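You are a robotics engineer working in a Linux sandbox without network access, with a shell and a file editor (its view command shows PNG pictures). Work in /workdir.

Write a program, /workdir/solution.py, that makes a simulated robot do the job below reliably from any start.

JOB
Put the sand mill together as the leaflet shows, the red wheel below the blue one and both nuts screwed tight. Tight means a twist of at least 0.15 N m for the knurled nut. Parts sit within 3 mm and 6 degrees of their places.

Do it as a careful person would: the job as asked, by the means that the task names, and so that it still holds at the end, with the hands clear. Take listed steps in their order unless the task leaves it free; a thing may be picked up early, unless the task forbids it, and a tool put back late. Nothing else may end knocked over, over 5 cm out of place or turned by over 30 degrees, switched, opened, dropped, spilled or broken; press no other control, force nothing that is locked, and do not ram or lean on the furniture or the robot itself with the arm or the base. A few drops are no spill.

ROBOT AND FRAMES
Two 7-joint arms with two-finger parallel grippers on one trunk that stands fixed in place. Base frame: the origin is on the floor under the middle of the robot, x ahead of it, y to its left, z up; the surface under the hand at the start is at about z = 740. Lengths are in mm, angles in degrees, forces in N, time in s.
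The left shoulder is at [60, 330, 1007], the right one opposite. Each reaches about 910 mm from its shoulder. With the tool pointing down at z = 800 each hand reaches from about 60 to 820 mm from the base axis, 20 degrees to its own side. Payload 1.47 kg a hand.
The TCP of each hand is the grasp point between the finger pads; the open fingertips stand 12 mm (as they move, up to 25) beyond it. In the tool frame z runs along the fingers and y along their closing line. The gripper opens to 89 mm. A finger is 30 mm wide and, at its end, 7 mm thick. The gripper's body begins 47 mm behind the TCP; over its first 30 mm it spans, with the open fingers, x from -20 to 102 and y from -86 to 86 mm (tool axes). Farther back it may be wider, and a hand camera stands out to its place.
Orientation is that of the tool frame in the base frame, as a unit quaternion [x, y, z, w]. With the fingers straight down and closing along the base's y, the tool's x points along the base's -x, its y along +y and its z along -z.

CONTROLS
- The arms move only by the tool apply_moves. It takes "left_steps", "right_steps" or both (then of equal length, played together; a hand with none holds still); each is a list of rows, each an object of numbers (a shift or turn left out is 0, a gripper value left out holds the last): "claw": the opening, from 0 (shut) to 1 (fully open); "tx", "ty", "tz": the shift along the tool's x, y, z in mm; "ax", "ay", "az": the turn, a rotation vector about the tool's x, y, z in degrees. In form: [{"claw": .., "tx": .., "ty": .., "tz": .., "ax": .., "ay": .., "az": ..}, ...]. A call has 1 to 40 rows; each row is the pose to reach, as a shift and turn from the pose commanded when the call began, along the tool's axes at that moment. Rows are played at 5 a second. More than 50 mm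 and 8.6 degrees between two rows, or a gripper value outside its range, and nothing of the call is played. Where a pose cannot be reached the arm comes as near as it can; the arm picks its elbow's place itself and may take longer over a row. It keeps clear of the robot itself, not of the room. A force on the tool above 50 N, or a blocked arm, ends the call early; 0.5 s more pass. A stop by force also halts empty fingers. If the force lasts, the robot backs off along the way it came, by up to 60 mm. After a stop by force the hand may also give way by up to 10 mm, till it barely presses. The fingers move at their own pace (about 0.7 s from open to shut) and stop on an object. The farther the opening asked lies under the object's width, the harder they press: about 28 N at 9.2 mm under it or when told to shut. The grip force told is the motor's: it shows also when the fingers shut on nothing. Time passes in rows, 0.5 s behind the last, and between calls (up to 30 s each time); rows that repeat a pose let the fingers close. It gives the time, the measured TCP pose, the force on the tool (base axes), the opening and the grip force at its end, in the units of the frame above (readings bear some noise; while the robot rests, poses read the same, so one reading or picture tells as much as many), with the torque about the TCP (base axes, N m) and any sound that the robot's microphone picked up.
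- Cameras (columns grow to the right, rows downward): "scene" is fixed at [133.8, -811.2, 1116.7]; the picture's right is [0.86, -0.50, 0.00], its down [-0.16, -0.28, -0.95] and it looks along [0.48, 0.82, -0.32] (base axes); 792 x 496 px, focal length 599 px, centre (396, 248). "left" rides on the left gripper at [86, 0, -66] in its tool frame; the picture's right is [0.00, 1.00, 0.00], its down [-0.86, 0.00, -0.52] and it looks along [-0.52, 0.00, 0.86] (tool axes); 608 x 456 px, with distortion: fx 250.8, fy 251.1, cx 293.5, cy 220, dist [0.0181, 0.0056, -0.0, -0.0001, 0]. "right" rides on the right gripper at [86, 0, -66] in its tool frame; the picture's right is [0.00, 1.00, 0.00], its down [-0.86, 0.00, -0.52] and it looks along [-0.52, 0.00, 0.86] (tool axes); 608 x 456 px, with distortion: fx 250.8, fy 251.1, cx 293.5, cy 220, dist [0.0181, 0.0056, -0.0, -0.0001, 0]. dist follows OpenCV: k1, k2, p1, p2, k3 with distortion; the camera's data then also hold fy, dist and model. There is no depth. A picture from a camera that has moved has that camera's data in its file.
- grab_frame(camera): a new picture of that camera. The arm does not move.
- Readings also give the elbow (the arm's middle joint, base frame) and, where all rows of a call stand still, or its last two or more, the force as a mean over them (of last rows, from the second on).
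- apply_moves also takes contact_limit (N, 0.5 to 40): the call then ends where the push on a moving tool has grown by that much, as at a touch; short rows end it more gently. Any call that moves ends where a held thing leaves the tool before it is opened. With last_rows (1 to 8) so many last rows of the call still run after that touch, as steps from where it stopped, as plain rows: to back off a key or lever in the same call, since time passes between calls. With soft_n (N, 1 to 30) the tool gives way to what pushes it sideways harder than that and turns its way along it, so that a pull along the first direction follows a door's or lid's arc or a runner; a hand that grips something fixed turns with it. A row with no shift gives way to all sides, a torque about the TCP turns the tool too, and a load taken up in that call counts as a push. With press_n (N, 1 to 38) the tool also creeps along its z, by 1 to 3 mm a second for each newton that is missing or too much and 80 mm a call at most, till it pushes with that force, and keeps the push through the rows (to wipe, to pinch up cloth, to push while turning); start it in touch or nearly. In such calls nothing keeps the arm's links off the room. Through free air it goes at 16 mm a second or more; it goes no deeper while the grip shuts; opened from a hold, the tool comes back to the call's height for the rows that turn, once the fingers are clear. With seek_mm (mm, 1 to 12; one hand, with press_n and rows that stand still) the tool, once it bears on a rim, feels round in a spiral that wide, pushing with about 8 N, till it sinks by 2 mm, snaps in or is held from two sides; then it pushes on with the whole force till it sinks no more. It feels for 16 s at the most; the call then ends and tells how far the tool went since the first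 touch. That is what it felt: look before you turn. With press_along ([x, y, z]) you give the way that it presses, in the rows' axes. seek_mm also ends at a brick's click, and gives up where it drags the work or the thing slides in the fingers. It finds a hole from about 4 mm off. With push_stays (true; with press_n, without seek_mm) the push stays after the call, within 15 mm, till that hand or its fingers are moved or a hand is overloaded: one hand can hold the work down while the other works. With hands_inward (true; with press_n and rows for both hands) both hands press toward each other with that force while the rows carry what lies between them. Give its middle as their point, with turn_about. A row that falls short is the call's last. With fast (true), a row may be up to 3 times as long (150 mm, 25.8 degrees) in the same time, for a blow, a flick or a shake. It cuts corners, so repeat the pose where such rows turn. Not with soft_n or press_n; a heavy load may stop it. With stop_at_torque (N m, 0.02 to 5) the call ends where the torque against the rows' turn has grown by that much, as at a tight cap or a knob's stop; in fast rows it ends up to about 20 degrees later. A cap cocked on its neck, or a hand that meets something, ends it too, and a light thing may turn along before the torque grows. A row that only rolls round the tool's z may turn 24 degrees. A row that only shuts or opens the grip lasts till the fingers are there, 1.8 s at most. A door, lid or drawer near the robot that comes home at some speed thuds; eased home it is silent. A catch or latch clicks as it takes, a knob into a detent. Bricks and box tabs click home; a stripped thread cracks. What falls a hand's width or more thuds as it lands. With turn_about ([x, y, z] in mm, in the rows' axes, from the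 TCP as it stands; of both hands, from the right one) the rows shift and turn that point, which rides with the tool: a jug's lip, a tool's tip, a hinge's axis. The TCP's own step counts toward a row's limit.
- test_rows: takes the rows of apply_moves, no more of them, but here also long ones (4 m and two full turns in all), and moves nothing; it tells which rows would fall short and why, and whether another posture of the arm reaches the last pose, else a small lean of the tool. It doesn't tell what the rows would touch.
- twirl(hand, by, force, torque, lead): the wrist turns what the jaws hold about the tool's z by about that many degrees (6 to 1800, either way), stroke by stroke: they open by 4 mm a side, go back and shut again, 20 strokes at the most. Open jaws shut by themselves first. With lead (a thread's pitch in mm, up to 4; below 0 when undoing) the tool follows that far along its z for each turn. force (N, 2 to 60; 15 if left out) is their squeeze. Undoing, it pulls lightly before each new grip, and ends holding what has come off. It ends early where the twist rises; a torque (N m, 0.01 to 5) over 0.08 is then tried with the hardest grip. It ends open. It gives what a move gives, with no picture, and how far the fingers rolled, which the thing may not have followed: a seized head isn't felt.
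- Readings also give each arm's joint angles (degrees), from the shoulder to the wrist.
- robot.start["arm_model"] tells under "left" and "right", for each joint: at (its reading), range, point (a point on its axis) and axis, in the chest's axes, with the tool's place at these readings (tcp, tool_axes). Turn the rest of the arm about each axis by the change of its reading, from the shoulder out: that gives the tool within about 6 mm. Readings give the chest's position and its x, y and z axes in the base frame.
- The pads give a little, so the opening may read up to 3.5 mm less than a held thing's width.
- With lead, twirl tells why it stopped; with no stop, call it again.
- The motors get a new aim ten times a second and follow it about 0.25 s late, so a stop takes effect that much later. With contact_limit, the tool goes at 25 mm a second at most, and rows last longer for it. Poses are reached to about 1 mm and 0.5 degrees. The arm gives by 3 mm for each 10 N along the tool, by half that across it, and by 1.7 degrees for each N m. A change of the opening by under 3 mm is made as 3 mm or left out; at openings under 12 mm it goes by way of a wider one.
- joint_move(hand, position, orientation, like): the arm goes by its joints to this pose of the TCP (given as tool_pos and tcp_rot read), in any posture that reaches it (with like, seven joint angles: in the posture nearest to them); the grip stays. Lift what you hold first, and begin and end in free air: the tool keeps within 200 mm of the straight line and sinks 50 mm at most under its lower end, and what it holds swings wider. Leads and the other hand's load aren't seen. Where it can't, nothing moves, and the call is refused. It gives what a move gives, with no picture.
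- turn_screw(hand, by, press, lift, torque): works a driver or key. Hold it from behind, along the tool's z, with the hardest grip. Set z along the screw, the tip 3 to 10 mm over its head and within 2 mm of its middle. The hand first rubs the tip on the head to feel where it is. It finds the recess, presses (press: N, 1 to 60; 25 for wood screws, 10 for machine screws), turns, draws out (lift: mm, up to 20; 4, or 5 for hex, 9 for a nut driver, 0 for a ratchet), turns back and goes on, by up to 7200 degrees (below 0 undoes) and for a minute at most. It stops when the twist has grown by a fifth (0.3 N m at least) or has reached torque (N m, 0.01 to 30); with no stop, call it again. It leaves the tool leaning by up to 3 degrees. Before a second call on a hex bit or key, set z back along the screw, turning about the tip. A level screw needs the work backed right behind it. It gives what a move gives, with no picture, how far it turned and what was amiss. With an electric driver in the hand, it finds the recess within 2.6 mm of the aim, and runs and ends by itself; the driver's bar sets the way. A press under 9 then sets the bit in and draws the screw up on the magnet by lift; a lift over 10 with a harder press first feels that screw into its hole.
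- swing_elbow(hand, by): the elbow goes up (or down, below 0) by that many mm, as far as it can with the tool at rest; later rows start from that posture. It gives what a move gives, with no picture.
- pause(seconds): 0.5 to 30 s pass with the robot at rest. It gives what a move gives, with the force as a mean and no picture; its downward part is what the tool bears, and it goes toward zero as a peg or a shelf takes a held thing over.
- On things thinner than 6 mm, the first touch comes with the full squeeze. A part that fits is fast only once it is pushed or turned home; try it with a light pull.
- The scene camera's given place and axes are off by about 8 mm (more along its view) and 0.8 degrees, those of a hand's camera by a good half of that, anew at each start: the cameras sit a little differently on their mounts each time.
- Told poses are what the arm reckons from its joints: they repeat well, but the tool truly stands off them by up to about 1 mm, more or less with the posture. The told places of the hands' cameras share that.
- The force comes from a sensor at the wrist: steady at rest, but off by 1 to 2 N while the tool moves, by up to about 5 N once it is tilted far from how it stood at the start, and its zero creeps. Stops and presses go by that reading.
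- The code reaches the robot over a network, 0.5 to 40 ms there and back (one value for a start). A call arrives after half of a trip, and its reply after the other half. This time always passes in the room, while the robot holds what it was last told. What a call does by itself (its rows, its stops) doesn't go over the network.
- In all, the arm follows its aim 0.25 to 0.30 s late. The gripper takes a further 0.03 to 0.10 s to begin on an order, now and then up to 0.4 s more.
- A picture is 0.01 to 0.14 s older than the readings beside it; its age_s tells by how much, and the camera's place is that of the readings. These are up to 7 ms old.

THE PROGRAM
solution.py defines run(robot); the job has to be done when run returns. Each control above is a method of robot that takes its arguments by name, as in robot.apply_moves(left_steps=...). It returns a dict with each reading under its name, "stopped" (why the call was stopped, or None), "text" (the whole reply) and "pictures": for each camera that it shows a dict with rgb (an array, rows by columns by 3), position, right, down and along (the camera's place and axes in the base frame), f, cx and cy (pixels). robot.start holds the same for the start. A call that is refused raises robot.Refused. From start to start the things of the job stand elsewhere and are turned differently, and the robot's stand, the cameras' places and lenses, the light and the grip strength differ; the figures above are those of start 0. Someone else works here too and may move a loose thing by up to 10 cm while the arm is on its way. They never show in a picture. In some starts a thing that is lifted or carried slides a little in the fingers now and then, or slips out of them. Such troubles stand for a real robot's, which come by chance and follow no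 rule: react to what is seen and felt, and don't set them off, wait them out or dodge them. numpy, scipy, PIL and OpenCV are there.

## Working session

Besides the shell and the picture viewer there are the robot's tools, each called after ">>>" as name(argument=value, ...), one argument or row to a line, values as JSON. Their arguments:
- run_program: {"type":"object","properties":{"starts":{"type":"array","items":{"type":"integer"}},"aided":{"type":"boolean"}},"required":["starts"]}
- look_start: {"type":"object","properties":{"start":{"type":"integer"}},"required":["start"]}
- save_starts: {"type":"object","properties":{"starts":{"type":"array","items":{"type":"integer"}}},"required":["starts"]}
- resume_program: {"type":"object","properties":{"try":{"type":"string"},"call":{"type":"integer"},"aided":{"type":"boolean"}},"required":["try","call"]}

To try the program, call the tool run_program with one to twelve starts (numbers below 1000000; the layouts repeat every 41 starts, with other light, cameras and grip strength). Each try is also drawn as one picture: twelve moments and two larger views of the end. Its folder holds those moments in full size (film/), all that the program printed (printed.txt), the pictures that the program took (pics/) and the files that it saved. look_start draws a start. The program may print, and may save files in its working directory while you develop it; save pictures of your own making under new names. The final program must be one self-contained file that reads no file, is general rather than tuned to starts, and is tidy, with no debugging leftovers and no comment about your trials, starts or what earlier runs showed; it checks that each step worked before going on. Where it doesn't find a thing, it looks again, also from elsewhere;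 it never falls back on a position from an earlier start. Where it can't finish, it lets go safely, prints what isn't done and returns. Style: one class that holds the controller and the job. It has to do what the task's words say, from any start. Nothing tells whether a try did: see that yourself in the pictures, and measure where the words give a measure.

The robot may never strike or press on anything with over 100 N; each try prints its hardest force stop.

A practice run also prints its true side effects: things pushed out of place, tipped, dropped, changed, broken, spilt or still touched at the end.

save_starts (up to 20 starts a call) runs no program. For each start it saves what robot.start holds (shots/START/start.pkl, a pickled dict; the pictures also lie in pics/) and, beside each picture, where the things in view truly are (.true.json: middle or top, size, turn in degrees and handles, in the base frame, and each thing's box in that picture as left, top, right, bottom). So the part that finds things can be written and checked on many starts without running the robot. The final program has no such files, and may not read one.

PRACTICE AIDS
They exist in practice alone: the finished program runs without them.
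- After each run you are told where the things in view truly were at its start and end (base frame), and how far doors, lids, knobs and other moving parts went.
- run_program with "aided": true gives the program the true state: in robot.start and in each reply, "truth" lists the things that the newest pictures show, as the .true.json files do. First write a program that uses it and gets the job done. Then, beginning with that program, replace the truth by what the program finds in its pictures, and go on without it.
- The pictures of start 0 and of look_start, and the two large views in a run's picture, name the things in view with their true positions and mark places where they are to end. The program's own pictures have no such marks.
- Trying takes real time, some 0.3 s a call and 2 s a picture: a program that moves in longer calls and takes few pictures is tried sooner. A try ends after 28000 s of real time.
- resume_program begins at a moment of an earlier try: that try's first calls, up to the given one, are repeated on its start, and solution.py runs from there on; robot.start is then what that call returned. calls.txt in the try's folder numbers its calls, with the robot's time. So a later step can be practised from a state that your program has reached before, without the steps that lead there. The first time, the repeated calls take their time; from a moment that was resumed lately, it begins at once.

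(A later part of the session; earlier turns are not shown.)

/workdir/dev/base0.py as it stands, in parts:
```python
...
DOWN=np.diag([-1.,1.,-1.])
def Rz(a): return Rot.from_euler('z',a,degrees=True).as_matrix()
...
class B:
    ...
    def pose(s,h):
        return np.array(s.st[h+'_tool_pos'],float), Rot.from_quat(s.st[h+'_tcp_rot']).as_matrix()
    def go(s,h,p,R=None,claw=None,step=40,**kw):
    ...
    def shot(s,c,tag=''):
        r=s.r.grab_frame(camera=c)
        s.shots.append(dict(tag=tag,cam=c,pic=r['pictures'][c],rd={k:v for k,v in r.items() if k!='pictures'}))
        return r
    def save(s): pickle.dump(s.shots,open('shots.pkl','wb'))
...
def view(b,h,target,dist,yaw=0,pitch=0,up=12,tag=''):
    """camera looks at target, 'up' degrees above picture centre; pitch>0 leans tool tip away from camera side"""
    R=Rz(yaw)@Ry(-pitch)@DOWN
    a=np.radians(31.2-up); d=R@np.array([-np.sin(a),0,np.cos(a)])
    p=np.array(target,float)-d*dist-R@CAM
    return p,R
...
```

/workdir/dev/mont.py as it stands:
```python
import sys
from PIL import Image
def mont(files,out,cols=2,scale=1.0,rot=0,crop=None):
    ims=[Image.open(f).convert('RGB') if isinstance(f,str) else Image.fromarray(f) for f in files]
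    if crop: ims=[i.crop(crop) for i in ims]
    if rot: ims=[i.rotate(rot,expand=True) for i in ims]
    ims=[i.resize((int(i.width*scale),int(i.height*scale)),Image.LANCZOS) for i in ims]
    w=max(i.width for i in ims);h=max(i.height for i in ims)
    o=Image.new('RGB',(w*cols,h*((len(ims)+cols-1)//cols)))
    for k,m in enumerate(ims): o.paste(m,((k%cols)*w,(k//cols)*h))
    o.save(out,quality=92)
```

```bash
cd /workdir; cat > dev/kin0.py <<'E'
def rodrigues(axis, angle):
    x,y,z=axis; K=np.array([[0,-z,y],[z,0,-x],[-y,x,0]])
    return np.eye(3)+np.sin(angle)*K+(1-np.cos(angle))*K@K
class Arm:
    def __init__(s,start,hand):
        m=start['arm_model'][hand]; C=np.array(start['chest axes']).T; o=np.array(start['chest position'])
        s.at=np.radians(m['at']); s.lo,s.hi=np.radians(m['range']).T
        s.point=np.array(m['point'])@C.T+o; s.axis=np.array(m['axis'])@C.T; s.axis/=np.linalg.norm(s.axis,axis=1)[:,None]
        s.tcp=C@m['tcp']+o; s.axes=Rot.from_matrix(C@np.array(m['tool_axes']).T).as_matrix()
    def fk(s,q):
        R=np.eye(3); t=np.zeros(3); P=[];A=[]
        for p,a,d in zip(s.point,s.axis,q-s.at):
            P.append(R@p+t); A.append(R@a)
            r=rodrigues(a,d); t=t+R@(p-r@p); R=R@r
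        return R@s.tcp+t,R@s.axes,np.array(P),np.array(A)
    def ik(s,p,R,q,pref=None,iters=60):
        q=q.copy(); lo,hi=s.lo+0.08,s.hi-0.08
        for i in range(iters):
            p1,R1,P,A=s.fk(q)
            e=np.r_[(p-p1)/300,Rot.from_matrix(R@R1.T).as_rotvec()]
            J=np.c_[np.cross(A,p1-P)/300,A].T
            Ji=J.T@np.linalg.inv(J@J.T+1e-3*np.eye(6))
            dq=Ji@e
            if pref is not None and i<iters-10:
                g=np.zeros(7); g[2]=(pref-q[2])
                dq+=(np.eye(7)-Ji@J)@g
            dq*=min(1,0.3/max(np.abs(dq).max(),1e-9))
            q=np.clip(q+dq,lo,hi)
            if np.abs(dq).max()<1e-4: break
        p1,R1,_,_=s.fk(q)
        return q,np.linalg.norm(p-p1)+300*Rot.from_matrix(R@R1.T).magnitude()
E
python3 -c "
exec(open('dev/base0.py').read());exec(open('dev/kin0.py').read())
st=pickle.load(open('shots/4/start.pkl','rb'))
np.set_printoptions(precision=1,suppress=True,linewidth=200)
a=Arm(st,'right')
for q in ([43.6, 4.2, -12.2, 111.4, -32.3, 35.6, -126.4],[-67.4, 98.1, 103.1, 138.8, -87.4, 80.0, -175.5],[41.5, 61.9, -0.1, 46.4, -33.8, 46.8, -120.4]):
    p,R,P,A=a.fk(np.radians(q)); print(p,P[3])
for h in ('left','right'):
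  a=Arm(st,h)
  for p in ([500,0,800],[500,330,800],[500,-330,800]):
    for yaw in (0,-90,-180,-270):
      best=[]
      for q7 in (-120,0,120):
        q0=np.radians([0,20,0,80,0,60,q7]); 
        q0[0]=np.arctan2(p[1]-a.point[0][1],p[0]-60)*a.axis[0][2]
        q,e=a.ik(np.array(p,float),Rz(yaw)@DOWN,q0,0.); best.append((e,np.degrees(q)))
      print(h,p,yaw,min(best,key=lambda x:x[0]))
"; head -24 runs/006_start4/printed.txt | cut -c1-200
```

```text
[ 600.5  -50.1 1050.8] [ 120.4 -287.9 1295.5]
[ 462.8 -132.6  878.1] [ 219.5 -579.7  977.5]
[716.1 154.3 893.5] [ 272.3 -142.4 1098.7]
left [500, 0, 800] 0 (np.float64(3.668415173445616e-05), array([  36.9,   27.6,    0. ,  109. ,   -0. ,   43.4, -143.1]))
left [500, 0, 800] -90 (np.float64(3.534142907896756e-05), array([ 36.9,  27.6,  -0. , 109. ,   0. ,  43.4, 126.9]))
left [500, 0, 800] -180 (np.float64(3.1404073242789335e-05), array([ 36.9,  27.6,   0. , 109. ,  -0. ,  43.4,  36.9]))
left [500, 0, 800] -270 (np.float64(3.469560918795027e-05), array([ 36.9,  27.6,   0. , 109. ,  -0. ,  43.4, -53.1]))
left [500, 330, 800] 0 (np.float64(36.032714557029834), array([ 11.2,  10.9, -11. , 134.8,   3.7,  34.6, 170.4]))
left [500, 330, 800] -90 (np.float64(2.2066329499236613e-05), array([ -0. ,  10.7,   0. , 134.8,   0. ,  34.5,  90. ]))
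left [500, 330, 800] -180 (np.float64(4.6823375914578185e-06), array([ -0. ,  10.7,  -0. , 134.8,   0. ,  34.5,  -0. ]))
left [500, 330, 800] -270 (np.float64(2.2274786467488455e-05), array([ -0. ,  10.7,  -0. , 134.8,   0. ,  34.5, -90. ]))
left [500, -330, 800] 0 (np.float64(71.9067583153268), array([  56.3,   79.7,    0. ,   17.7,   -0. ,   80.6, -123.7]))
left [500, -330, 800] -90 (np.float64(71.82035860754715), array([ 56.3,  79.6,   0. ,  17.8,  -0. ,  80.5, 146.3]))
left [500, -330, 800] -180 (np.float64(71.91236698458478), array([56.3, 75.5,  0. , 25.5, -0. , 76.3, 56.3]))
left [500, -330, 800] -270 (np.float64(71.86900943306868), array([ 56.3,  79.6,   0. ,  17.9,  -0. ,  80.5, -33.7]))
right [500, 0, 800] 0 (np.float64(3.688846414924106e-05), array([  36.9,   27.6,    0. ,  109. ,   -0. ,   43.4, -143.1]))
right [500, 0, 800] -90 (np.float64(3.491721837698043e-05), array([ 36.9,  27.6,   0. , 109. ,  -0. ,  43.4, -53.1]))
right [500, 0, 800] -180 (np.float64(3.158013280885455e-05), array([ 36.9,  27.6,   0. , 109. ,  -0. ,  43.4,  36.9]))
right [500, 0, 800] -270 (np.float64(3.5556679991449504e-05), array([ 36.9,  27.6,  -0. , 109. ,   0. ,  43.4, 126.9]))
right [500, 330, 800] 0 (np.float64(71.93947229113363), array([  56.3,   79.7,    0. ,   17.7,   -0. ,   80.6, -123.7]))
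right [500, 330, 800] -90 (np.float64(71.95646200639182), array([ 56.3,  79.6,   0.1,  17.9,  -0.1,  80.4, -33.7]))
right [500, 330, 800] -180 (np.float64(72.01800268827319), array([56.3, 75.5,  0.1, 25.5, -0.1, 76.3, 56.3]))
right [500, 330, 800] -270 (np.float64(71.86478345713813), array([ 56.3,  79.6,   0. ,  17.8,  -0. ,  80.5, 146.3]))
right [500, -330, 800] 0 (np.float64(35.961630753685796), array([ 11.2,  10.9, -11.1, 134.8,   3.7,  34.6, 170.4]))
right [500, -330, 800] -90 (np.float64(2.2441030891539175e-05), array([ -0. ,  10.7,  -0. , 134.8,  -0. ,  34.5, -90. ]))
right [500, -330, 800] -180 (np.float64(5.4277477959023565e-06), array([ -0. ,  10.7,  -0. , 134.8,  -0. ,  34.5,  -0. ]))
right [500, -330, 800] -270 (np.float64(2.2182416241945722e-05), array([ -0. ,  10.7,   0. , 134.8,  -0. ,  34.5,  90. ]))
go left [ 430  450 1080] -> [ 429.7  450.6 1080. ] err 0.7 0.26 None [71.0, -51.5, -55.9, 112.7, -40.9, 99.3, -159.8] [-0.3, -0.3, -0.5] 88.8 t 1.8
go right [516.2  91.  884.9] -> [516.5  91.7 885.2] err 0.8 0.0 None [49.7, 34.0, -9.3, 83.8, 5.8, 62.7, -140.7] [0.0, -0.1, 0.4] 88.8 t 3.9
go right [549.5  91.  845.5] -> [549.1  90.4 845.6] err 0.7 0.34 None [39.7, 54.9, -4.7, 53.3, 12.7, 84.0, -146.2] [-0.2, -0.8, 0.0] 88.8 t 6.1
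go right [510.3 105.3 884.9] -> [509.  107.5 885.4] err 2.6 0.23 None [32.8, 35.9, 15.5, 81.6, -9.9, 64.1, -175.3] [-1.2, 0.3, 0.2] 88.8 t 8.9
go right [496.  111.2 884.9] -> [503.6 105.4 883.8] err 9.6 15.37 None [-0.3, 84.8, 103.0, 78.5, -87.3, 103.8, -175.5] [-0.4, -0.3, 0.0] 88.8 t 11.8
go right [481.7 105.3 884.9] -> [502.7 106.5 883.2] err 21.1 60.37 None [-0.2, 84.8, 103.0, 78.5, -87.2, 103.7, -175.3] [-0.6, -0.5, 0.1] 88.8 t 13.6
go right [475.8  91.  884.9] -> [502.7 106.5 883.2] err 31.1 105.37 None [-0.2, 84.8, 103.0, 78.5, -87.2, 103.7, -175.3] [-0.5, -0.2, 0.0] 88.8 t 15.5
go right [446.9  91.  905.4] -> [502.7 106.5 883.2] err 62.1 106.13 None [-0.2, 84.8, 103.0, 78.5, -87.2, 103.7, -175.3] [-0.6, -0.3, 0.0] 88.8 t 17.3
go right [496.   57.4 881.9] -> [502.9 104.5 884.1] err 47.7 28.66 None [-1.0, 86.2, 104.5, 79.9, -88.8, 104.2, -175.0] [0.1, -0.5, 0.4] 88.8 t 19.1
go right [464.9  59.9 878.5] -> [464.9  60.  878.4] err 0.1 0.45 None [-30.7, 97.4, 102.5, 125.9, -110.7, 84.3, -132.2] [-0.1, 0.8, 0.6] 88.8 t 22.0
go right [452.1  91.  878.5] -> [451.4  90.9 878.9] err 0.8 0.2 None [-9.2, 89.5, 103.0, 115.0, -114.5, 108.3, -81.5] [-0.2, 0.6, 0.3] 88.8 t 24.8
go right [551.7  91.  815.6] -> [552.   91.7 815. ] err 1.0 0.13 None [11.8, 93.1, 110.0, 48.3, -92.5, 110.3, -118.4] [-0.1, -0.3, 0.2] 88.8 t 27.8
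go right [450 -50 950] -> [450.  -51.7 949. ] err 2.0 0.34 None [-24.0, 95.0, 121.8, 109.4, -83.6, 121.4, -94.0] [-0.4, -0.6, 0.1] 88.8 t 30.6
go right [422.1 -78.  803.6] -> [422.6 -78.1 804.6] err 1.1 0.55 None [-36.5, 98.9, 100.8, 114.9, -78.7, 106.4, -99.4] [-0.2, -0.4, 0.4] 88.8 t 31.9
go right [360.3 -78.  846.2] -> [361.1 -78.  846.9] err 1.0 0.26 None [-43.8, 89.8, 104.4, 151.1, -101.5, 103.8, -76.1] [-0.2, 0.1, 0.6] 88.8 t 34.6
go right [365.  -83.6 846.2] -> [364.2 -81.2 845.1] err 2.8 1.16 None [-65.5, 105.3, 98.3, 150.4, -92.5, 82.9, -175.4] [-0.1, -0.1, 0.7] 88.8 t 39.3
go right [373.2 -37.  816.5] -> [373.6 -37.8 817.3] err 1.2 1.04 None [-36.5, 86.7, 97.7, 130.0, -82.6, 93.2, -166.8] [-0.4, -0.2, 0.4] 88.8 t 41.7
go right [373.6 -37.8 897.3] -> [372.8 -38.1 897.1] err 0.9 0.11 None [-34.8, 82.8, 108.3, 125.8, -73.3, 99.7, -167.2] [-0.4, -0.5, -0.3] 88.8 t 43.7
go right [ 526.1 -110.   813.6] -> [ 526.8 -109.9  813.9] err 0.8 0.17 None [-33.2, 82.0, 91.1, 95.4, -68.5, 97.4, -116.9] [-0.5, -0.6, 0.3] 88.8 t 46.5
go right [ 443.4 -110.   877.7] -> [ 442.3 -109.9  877.4] err 1.1 0.24 None [-55.3, 73.3, 104.2, 142.9, -94.0, 84.7, -89.0] [-0.2, 0.3, 0.4] 88.8 t 49.3
go right [ 465.4 -136.2  877.7] -> [ 462.1 -132.1  877.9] err 5.3 13.48 None [-67.4, 98.1, 103.1, 138.8, -87.4, 80.0, -175.5] [-0.2, 0.5, 0.4] 88.8 t 52.7
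go right [477.2 -69.  826.5] -> [ 464.5 -120.5  870. ] err 68.6 23.42 None [-60.8, 100.8, 104.7, 135.4, -89.3, 87.4, -175.4] [-0.4, 0.0, 0.6] 88.8 t 54.7
go right [ 464.5 -120.5  950. ] -> [ 464.1 -121.2  949.8] err 0.8 0.17 None [-56.7, 94.9, 115.9, 130.3, -79.2, 92.3, -174.0] [-0.1, 0.3, 0.6] 88.8 t 56.7
go right [649.3 -91.  848.6] -> [649.8 -91.7 848.4] err 0.9 0.18 None [-6.1, 80.9, 90.4, 46.7, -73.4, 107.6, -136.9] [0.0, -0.5, 0.4] 88.8 t 60.1
```

```bash
cd /workdir; cat >> dev/kin0.py <<'E'
def solve(b,h,p,R):
    if not hasattr(b,'arms'): b.arms={k:Arm(b.r.start,k) for k in ('left','right')}
    a=b.arms[h]; best=[]
    for q7 in (-130,0,130):
      for q3 in (0,-25,25):
        q0=np.radians([0,20,0,80,0,60,q7]); q0[0]=np.arctan2(p[1]-a.point[0][1],p[0]-60)*a.axis[0][2]
        q,e=a.ik(np.array(p,float),R,q0,np.radians(q3))
        best.append((max(e,0.5)+abs(q[2])*.5+max(0,abs(q[6])-2.8)*3,q))
    return min(best,key=lambda x:x[0])
def jgo(b,h,p,R):
    c,q=solve(b,h,p,R)
    try:
        b.st=b.r.joint_move(hand=h,position=[float(x) for x in p],orientation=[float(x) for x in Rot.from_matrix(R).as_quat()],like=[float(x) for x in np.degrees(q)])
        print('jgo',h,np.round(p),round(c,1),np.round(np.degrees(q)),b.st[h+'_joint angles'],b.st[h+'_tool_pos'],b.st['stopped'],b.st['time_s'])
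        return True
    except b.r.Refused as e:
        print('refused',h,np.round(p),c,e); return False
def hop(b,h,p,R,z=990):
    p0,R0=b.pose(h)
    if p0[2]<z-5: b.go(h,[p0[0],p0[1],z])
    if jgo(b,h,[p[0],p[1],max(z,p[2])],R):
        if p[2]<z: b.go(h,p,R)
        return True
def look(b,h,target,dist,yaw=0,pitch=0,up=12,tag='',z=900):
    p,R=view(b,h,target,dist,yaw,pitch,up)
    if hop(b,h,p,R,z):
        b.st=b.r.pause(seconds=0.6); b.shot(h,tag); b.shots[-1]['st']={k:v for k,v in b.st.items() if k!='pictures'}
E
cat > dev/x2.py <<'E'
def run(robot):
    b=B(robot)
    base=[496,91,762]
    b.go('left',[430,520,1080],DOWN)
    for yaw,pitch,dist in ((0,0,200),(0,-15,170),(-45,0,200),(-90,0,200),(-135,0,200),(-180,0,200),(-180,-15,230),(-270,0,200),(-270,25,200),(45,30,200),(0,30,200),(0,-15,140)):
        look(b,'right',base,dist,yaw,pitch,tag='base')
    for name,c,zs in (('tub',[366,-78,755],135),('bridge',[470,-110,765],135),('funnel',[595,-91,775],160),('nut',[540,-297,746],120),('sieve',[314,95,750],130)):
        for yaw,pitch in ((0,-15),(0,25),(90,25),(90,0)):
            if name=='nut' and yaw==0: yaw=-40
            look(b,'right',c,zs+(25 if pitch>0 else 0)+(30 if name=='bridge' and pitch>0 else 0),yaw,pitch,tag=name)
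    hop(b,'right',[400,-350,1000],Rz(-40)@DOWN)
    for yaw,pitch,dist in ((-50,-15,160),(-50,20,170),(40,-15,160),(-140,-10,170)):
        look(b,'left',[311,225,768],dist,yaw,pitch,tag='wheel',z=1020)
    for yaw,pitch,dist in ((90,45,260),(60,45,260),(0,30,250),(90,0,280)):
        look(b,'left',[542,295,860],dist,yaw,pitch,tag='side',z=1020)
    b.save()
E
cat dev/base0.py dev/kin0.py dev/x2.py > solution.py
```

```text
(no output)
```

>>> run_program(
  starts=[4],
)

```text
start 4: the program ran to its end; ended at 256 s after 198 calls; force stops 0; side effects: none; picture: runs/007_start4/film.png
truly, at the start (base frame, mm): mill base middle [496.0, 91.0, 751.0], turned -59.0 degrees; catch tub middle [366.0, -78.0, 755.0], turned 63.0 degrees; mill side middle [542.0, 365.0, 847.0], turned -90.0 degrees; mill side middle [542.0, 295.0, 847.0], turned -90.0 degrees; paddle wheel middle [311.0, 225.0, 768.0], turned -140.0 degrees; paddle wheel middle [412.0, 448.0, 768.0], turned -142.0 degrees; mill bridge middle [470.0, -110.0, 763.0], turned -87.0 degrees; mill funnel middle [595.0, -91.0, 771.0], turned 80.0 degrees; mill sieve middle [314.0, 95.0, 750.0], turned 24.0 degrees; knurled nut middle [641.0, 71.0, 746.0], turned -24.0 degrees; knurled nut middle [540.0, -297.0, 746.0], turned 157.0 degrees; leaflet middle [783.0, 24.0, 873.0], turned -89.0 degrees
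truly, at the end (base frame, mm): mill base middle [496.0, 91.0, 751.0], turned -59.0 degrees; catch tub middle [366.0, -78.0, 755.0], turned 63.0 degrees; mill side middle [542.0, 365.0, 847.0], turned -90.0 degrees; mill side middle [542.0, 295.0, 847.0], turned -90.0 degrees; paddle wheel middle [311.0, 225.0, 768.0], turned -140.0 degrees; paddle wheel middle [412.0, 448.0, 768.0], turned -142.0 degrees; mill bridge middle [470.0, -110.0, 763.0], turned -87.0 degrees; mill funnel middle [595.0, -91.0, 771.0], turned 80.0 degrees; mill sieve middle [314.0, 95.0, 750.0], turned 24.0 degrees; knurled nut middle [641.0, 71.0, 746.0], turned -24.0 degrees; knurled nut middle [540.0, -297.0, 746.0], turned 157.0 degrees; leaflet middle [783.0, 24.0, 873.0], turned -89.0 degrees
] err 0.4 0.19 None [10.1, -59.6, 1.9, 157.1, 15.2, 67.2, 137.2] [0.1, -0.3, 0.0] 88.8 t 217.7
jgo left [ 353.  260. 1020.] 0.5 [   5.  -26.   -0.  132.   11.   85. -137.] [7.6, -26.3, -2.1, 132.4, 9.9, 84.6, -135.9] [352.3, 259.5, 1020.3] None 223.8
go left [352.6 259.9 841.6] -> [352.5 260.9 841.7] err 1.0 0.15 None [9.5, -12.8, -3.0, 152.0, 13.0, 52.0, -142.2] [0.2, -0.3, 0.2] 88.8 t 225.3
go left [ 352.3  260.8 1020. ] -> [ 352.8  260.2 1019.3] err 1.0 0.2 None [6.9, -26.4, -1.5, 132.5, 10.0, 84.4, -136.1] [0.0, -0.3, -0.6] 88.8 t 228.1
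jgo left [ 276.  195. 1020.] 0.5 [ 41. -48.   0. 148. -10.  79.  83.] [41.4, -47.7, -0.3, 147.4, -10.3, 79.1, 83.1] [276.0, 195.2, 1020.3] None 233.2
go left [275.7 195.4 855.9] -> [276.  194.9 855.8] err 0.6 0.17 None [39.2, -37.0, -0.5, 169.4, -14.0, 46.7, 88.4] [0.1, -0.4, -0.1] 88.8 t 234.8
go left [ 275.7  195.  1020. ] -> [ 275.5  196.1 1019.7] err 1.2 0.28 None [41.6, -48.3, -0.6, 147.9, -10.5, 78.8, 83.0] [0.2, -0.5, -0.3] 88.8 t 237.5
jgo left [ 542.  168. 1020.] 0.5 [ 36.  24.   0.  82. -36. 101. -52.] [36.2, 24.5, -0.6, 82.3, -35.7, 101.0, -52.4] [542.1, 168.4, 1019.5] None 240.9
go left [542.  168.4 987.3] -> [541.9 168.3 988.4] err 1.1 0.21 None [35.6, 25.4, -0.3, 85.8, -35.2, 97.2, -50.1] [0.1, -0.4, 0.5] 88.8 t 241.7
go left [ 541.6  168.5 1020. ] -> [ 541.5  168.3 1019.2] err 0.8 0.0 None [35.9, 24.5, -0.3, 82.3, -35.4, 101.0, -52.6] [0.2, -0.5, -0.9] 88.8 t 243.6
jgo left [ 479.  185. 1020.] 0.5 [ 40.  -4.   0. 121. -45.  78. -64.] [36.6, -4.1, 3.7, 120.9, -45.3, 77.9, -64.0] [478.4, 185.2, 1020.3] None 245.1
go left [478.7 185.4 987.3] -> [479.  185.4 987. ] err 0.4 0.62 None [36.1, -1.7, 3.6, 123.2, -45.8, 74.8, -60.7] [0.4, -0.6, 0.1] 88.8 t 245.9
go left [ 478.8  185.4 1020. ] -> [ 478.   185.5 1020.2] err 0.8 0.22 None [36.2, -3.9, 3.9, 120.5, -44.6, 78.3, -64.2] [0.8, -0.6, -0.1] 88.8 t 247.8
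jgo left [ 460.  295. 1020.] 0.7 [  33.  -39.  -25.  150.  -32.   40. -150.] [33.7, -39.3, -25.3, 150.0, -32.7, 40.2, -150.0] [459.9, 295.2, 1019.6] None 250.3
go left [ 460.2  295.  1009.2] -> [ 460.7  295.1 1009.9] err 0.9 0.27 None [33.4, -38.4, -25.7, 151.1, -33.4, 38.3, -149.4] [0.4, -0.7, -0.3] 88.8 t 251.1
go left [ 460.6  295.1 1020. ] -> [ 460.5  294.9 1019.9] err 0.2 0.38 None [33.9, -39.2, -25.5, 149.9, -32.8, 40.1, -150.3] [0.4, -1.0, -0.3] 88.8 t 253.0
jgo left [ 542.  289. 1058.] 0.5 [  5.   1.   0. 101.   0.  78. -85.] [6.8, 1.0, -2.1, 100.7, 0.1, 78.5, -85.5] [542.2, 289.4, 1058.6] None 255.1
```

```bash
cd /workdir; grep -c refused runs/007_start4/printed.txt;grep refused runs/007_start4/printed.txt | cut -c1-300; python3 -c "
import sys; sys.path.insert(0,'dev')
from mont import mont; import pickle
S=pickle.load(open('runs/007_start4/shots.pkl','rb'))
print([(i,s['tag']) for i,s in enumerate(S)]); print(S[0]['rd']); print({k:v for k,v in S[0]['pic'].items() if k!='rgb'})
mont([S[i]['pic']['rgb'] for i in (11,9,1,8)],'v/a.jpg',2,1.3,0,(0,0,608,400))"
```

```text
0
[(0, 'base'), (1, 'base'), (2, 'base'), (3, 'base'), (4, 'base'), (5, 'base'), (6, 'base'), (7, 'base'), (8, 'base'), (9, 'base'), (10, 'base'), (11, 'base'), (12, 'tub'), (13, 'tub'), (14, 'tub'), (15, 'tub'), (16, 'bridge'), (17, 'bridge'), (18, 'bridge'), (19, 'bridge'), (20, 'funnel'), (21, 'funnel'), (22, 'funnel'), (23, 'funnel'), (24, 'nut'), (25, 'nut'), (26, 'nut'), (27, 'nut'), (28, 'sieve'), (29, 'sieve'), (30, 'sieve'), (31, 'sieve'), (32, 'wheel'), (33, 'wheel'), (34, 'wheel'), (35, 'wheel'), (36, 'side'), (37, 'side'), (38, 'side'), (39, 'side')]
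{'stopped': None, 'text': 'taken', 'taken': ''}
{'position': array([429.8,  92.2, 951.6]), 'right': array([-0.0052,  1.    ,  0.0017]), 'down': array([0.8559, 0.0036, 0.5171]), 'along': array([ 0.5171,  0.0042, -0.8559]), 'f': 250.8, 'cx': 293.5, 'cy': 220.0, 'fy': 251.1, 'dist': array([ 0.0181,  0.0056, -0.    , -0.0001,  0.    ]), 'model': 'radial', 'age_s': 0.042}
```

View /workdir/v/a.jpg

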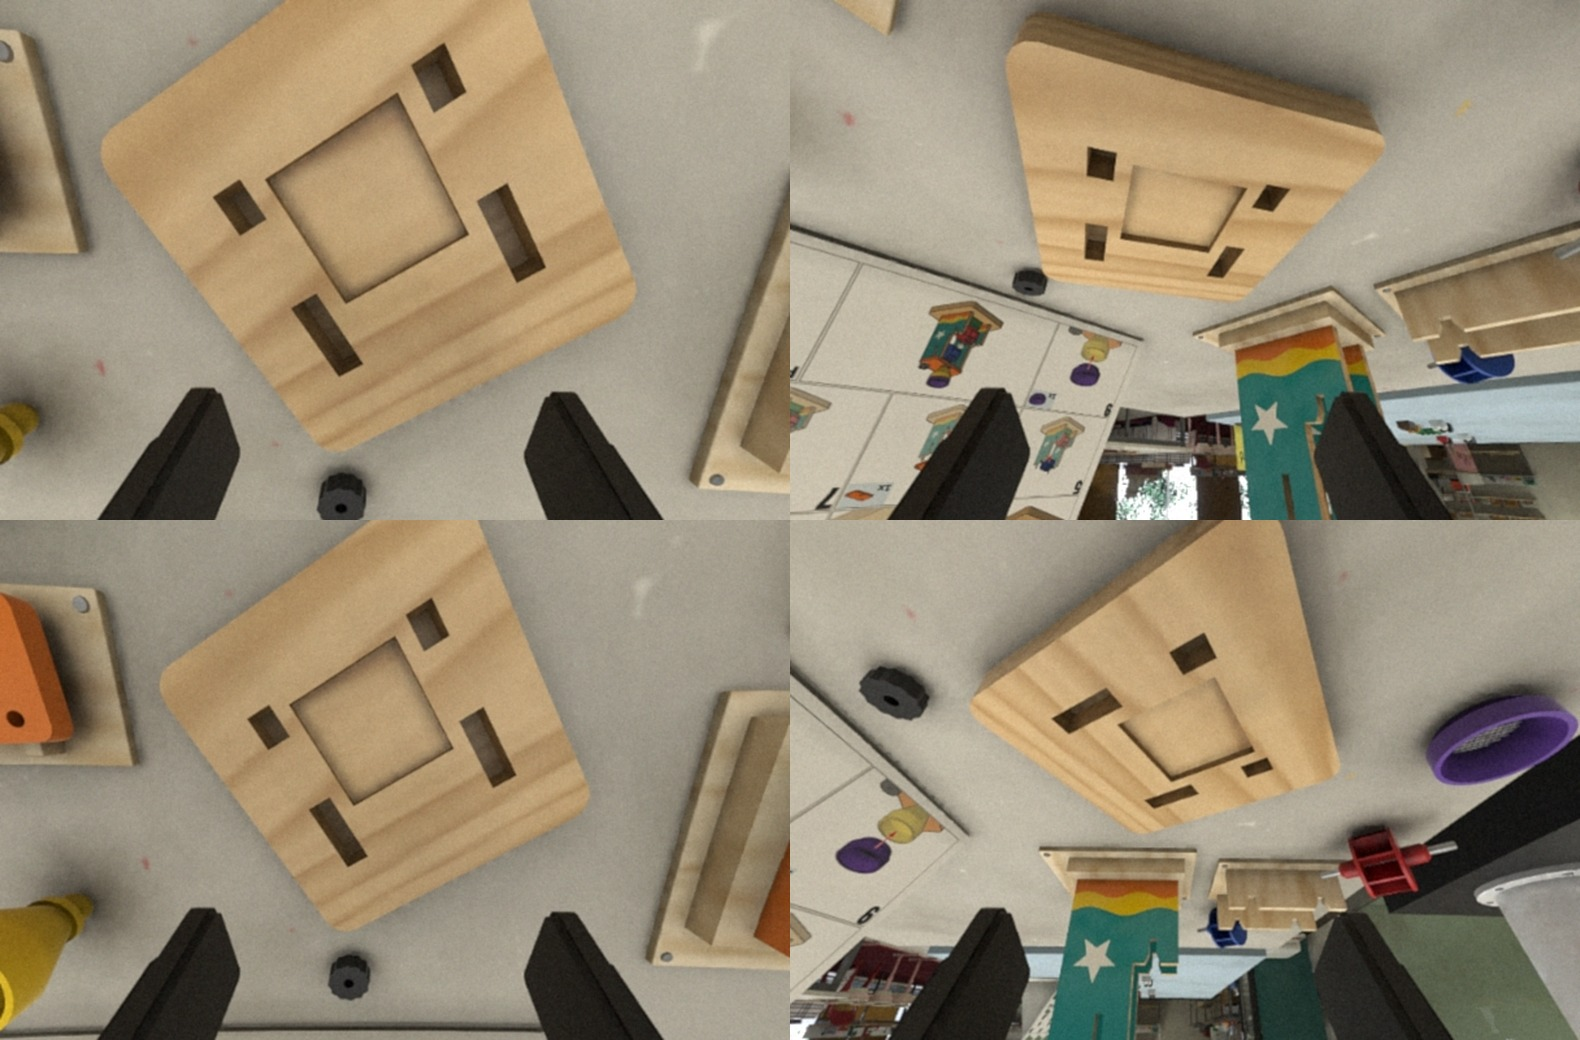

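```bash
cd /workdir; python3 -c "
import sys; sys.path.insert(0,'dev')
from mont import mont; import pickle
S=pickle.load(open('runs/007_start4/shots.pkl','rb'))
mont([S[i]['pic']['rgb'] for i in (12,13,16,17,20,22,24,26,28,30,32,33)],'v/a.jpg',3,1.7,0,(140,55,460,285))
mont([S[i]['pic']['rgb'] for i in (36,37,38,39)],'v/b.jpg',2,1.3,0,(0,0,608,400))"
```

```text
(no output)
```

View /workdir/v/a.jpg

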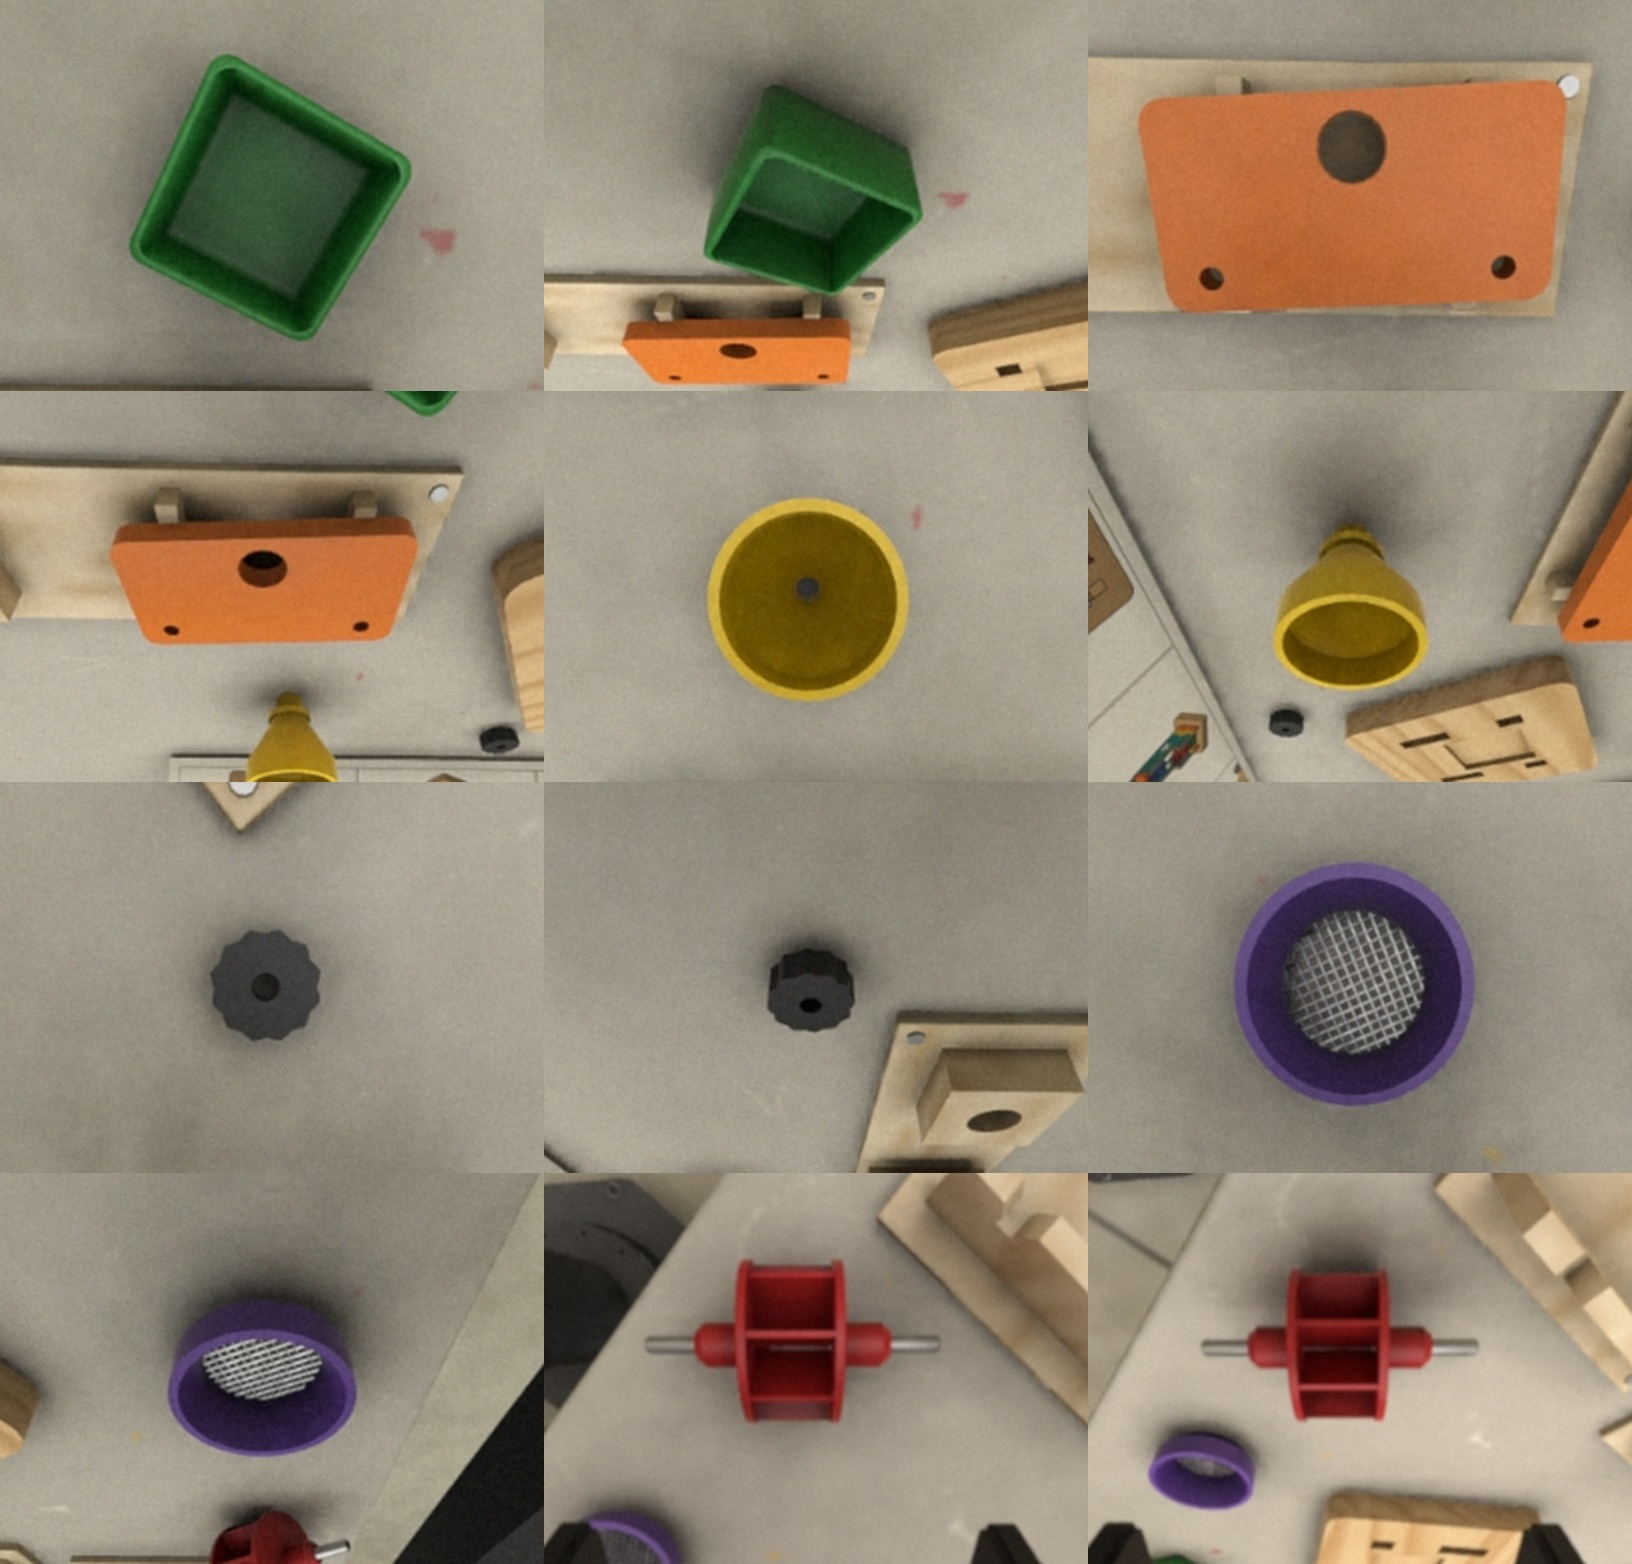

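View /workdir/v/b.jpg

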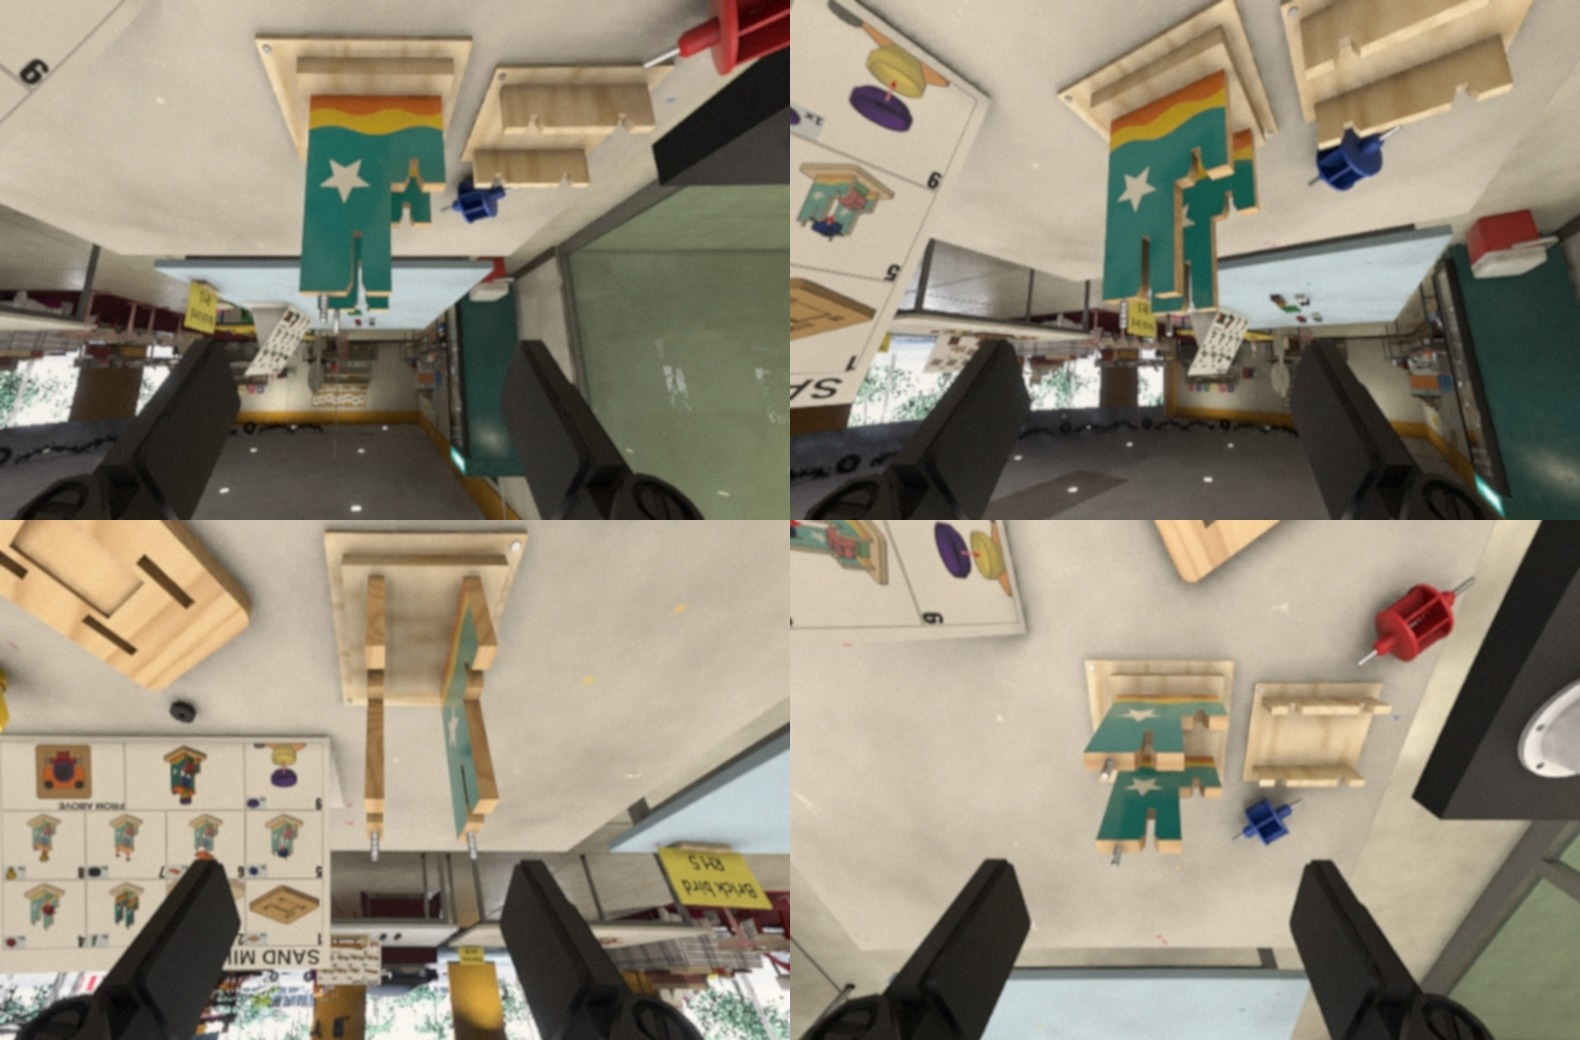

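```bash
cd /workdir; cat > dev/cam0.py <<'E'
import numpy as np, cv2, pickle
from scipy.spatial.transform import Rotation as Rot
from scipy.optimize import least_squares
np.set_printoptions(precision=2,suppress=True,linewidth=200)
class Cam:
    def __init__(s,pic,cal=np.zeros(6)):
        s.pic=pic; s.rgb=pic['rgb']; s.R0=Rot.from_matrix(np.array([pic['right'],pic['down'],pic['along']]).T).as_matrix(); s.p0=np.array(pic['position'],float)
        s.f=np.array([pic['f'],pic.get('fy',pic['f'])]); s.c=np.array([pic['cx'],pic['cy']]); s.k=np.array(pic.get('dist',np.zeros(5)),float); s.set(cal)
    def set(s,cal):
        s.p=s.p0+s.R0@cal[:3]; s.R=s.R0@Rot.from_rotvec(cal[3:6],degrees=True).as_matrix()
    def proj(s,X):
        c=(np.asarray(X,float)-s.p)@s.R; u=c[...,:2]/c[...,2:]; r2=(u*u).sum(-1,keepdims=True)
        return u*(1+s.k[0]*r2+s.k[1]*r2*r2)*s.f+s.c
    def ray(s,px):
        d=(np.asarray(px,float)-s.c)/s.f; u=d
        for _ in range(5):
            r2=(u*u).sum(-1,keepdims=True); u=d/(1+s.k[0]*r2+s.k[1]*r2*r2)
        v=np.concatenate([u,np.ones_like(u[...,:1])],-1)@s.R.T
        return v/np.linalg.norm(v,axis=-1,keepdims=True)
    def onz(s,px,z):
        d=s.ray(px); return s.p+d*((z-s.p[2])/d[...,2:])
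    def rect(s,o,ex,ey,xr,yr,sc):
        xs=np.arange(xr[0],xr[1],1/sc); ys=np.arange(yr[1],yr[0],-1/sc); X,Y=np.meshgrid(xs,ys)
        P=np.array(o)+X[...,None]*np.array(ex)+Y[...,None]*np.array(ey); u=s.proj(P).astype(np.float32)
        return cv2.remap(s.rgb,u[...,0],u[...,1],cv2.INTER_CUBIC)
def grid(im,xr,yr,sc,step=10):
    im=im.copy(); o=im.copy()
    for x in range(int(np.ceil(xr[0]/step))*step,int(xr[1]),step):
        u=int(round((x-xr[0])*sc)); cv2.line(o,(u,0),(u,im.shape[0]),(0,255,255),1); cv2.putText(im,str(x),(u+2,12),0,0.4,(255,0,0),1); cv2.putText(o,str(x),(u+2,12),0,0.4,(255,0,0),1)
    for y in range(int(np.ceil(yr[0]/step))*step,int(yr[1]),step):
        v=int(round((yr[1]-y)*sc)); cv2.line(o,(0,v),(im.shape[1],v),(0,255,255),1); cv2.putText(im,str(y),(2,v-2),0,0.4,(255,0,0),1); cv2.putText(o,str(y),(2,v-2),0,0.4,(255,0,0),1)
    return cv2.addWeighted(im,0.7,o,0.3,0)
def save(f,im): cv2.imwrite(f,im[...,::-1])
E
python3 - <<'E'
import sys; sys.path.insert(0,'/workdir/dev')
from cam0 import *
S=pickle.load(open('/workdir/runs/007_start4/shots.pkl','rb'))
a=np.radians(-59); ex=np.array([np.cos(a),np.sin(a),0]); ey=np.array([-np.sin(a),np.cos(a),0])
c=Cam(S[1]['pic']); im=c.rect([496,91,762],ex,ey,(-90,90),(-90,90),6)
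save('/workdir/v/a.jpg',grid(im,(-90,90),(-90,90),6))
# told mount
for s in S[:3]+S[33:35]:
    c=Cam(s['pic']); h=s['cam']; R=Rot.from_quat(s['st'][h+'_tcp_rot']).as_matrix(); p=np.array(s['st'][h+'_tool_pos'])
    print(R.T@(c.p-p),np.round((R.T@c.R).T.ravel()*1000))
E
```

```text
[ 86.4    0.22 -66.3 ] [  -1. 1000.   -2. -856.   -2. -517. -517.    1.  856.]
[ 85.93   0.51 -66.09] [  -1. 1000.   -0. -856.   -1. -516. -516.   -0.  856.]
[ 86.34   0.26 -66.42] [   1. 1000.   -1. -856.    0. -517. -517.    1.  856.]
[ 85.22  -0.55 -66.53] [   1. 1000.   -1. -856.    1. -517. -517.    1.  856.]
[ 86.9   -1.21 -67.26] [   1. 1000.   -2. -856.   -0. -518. -518.    3.  856.]
```

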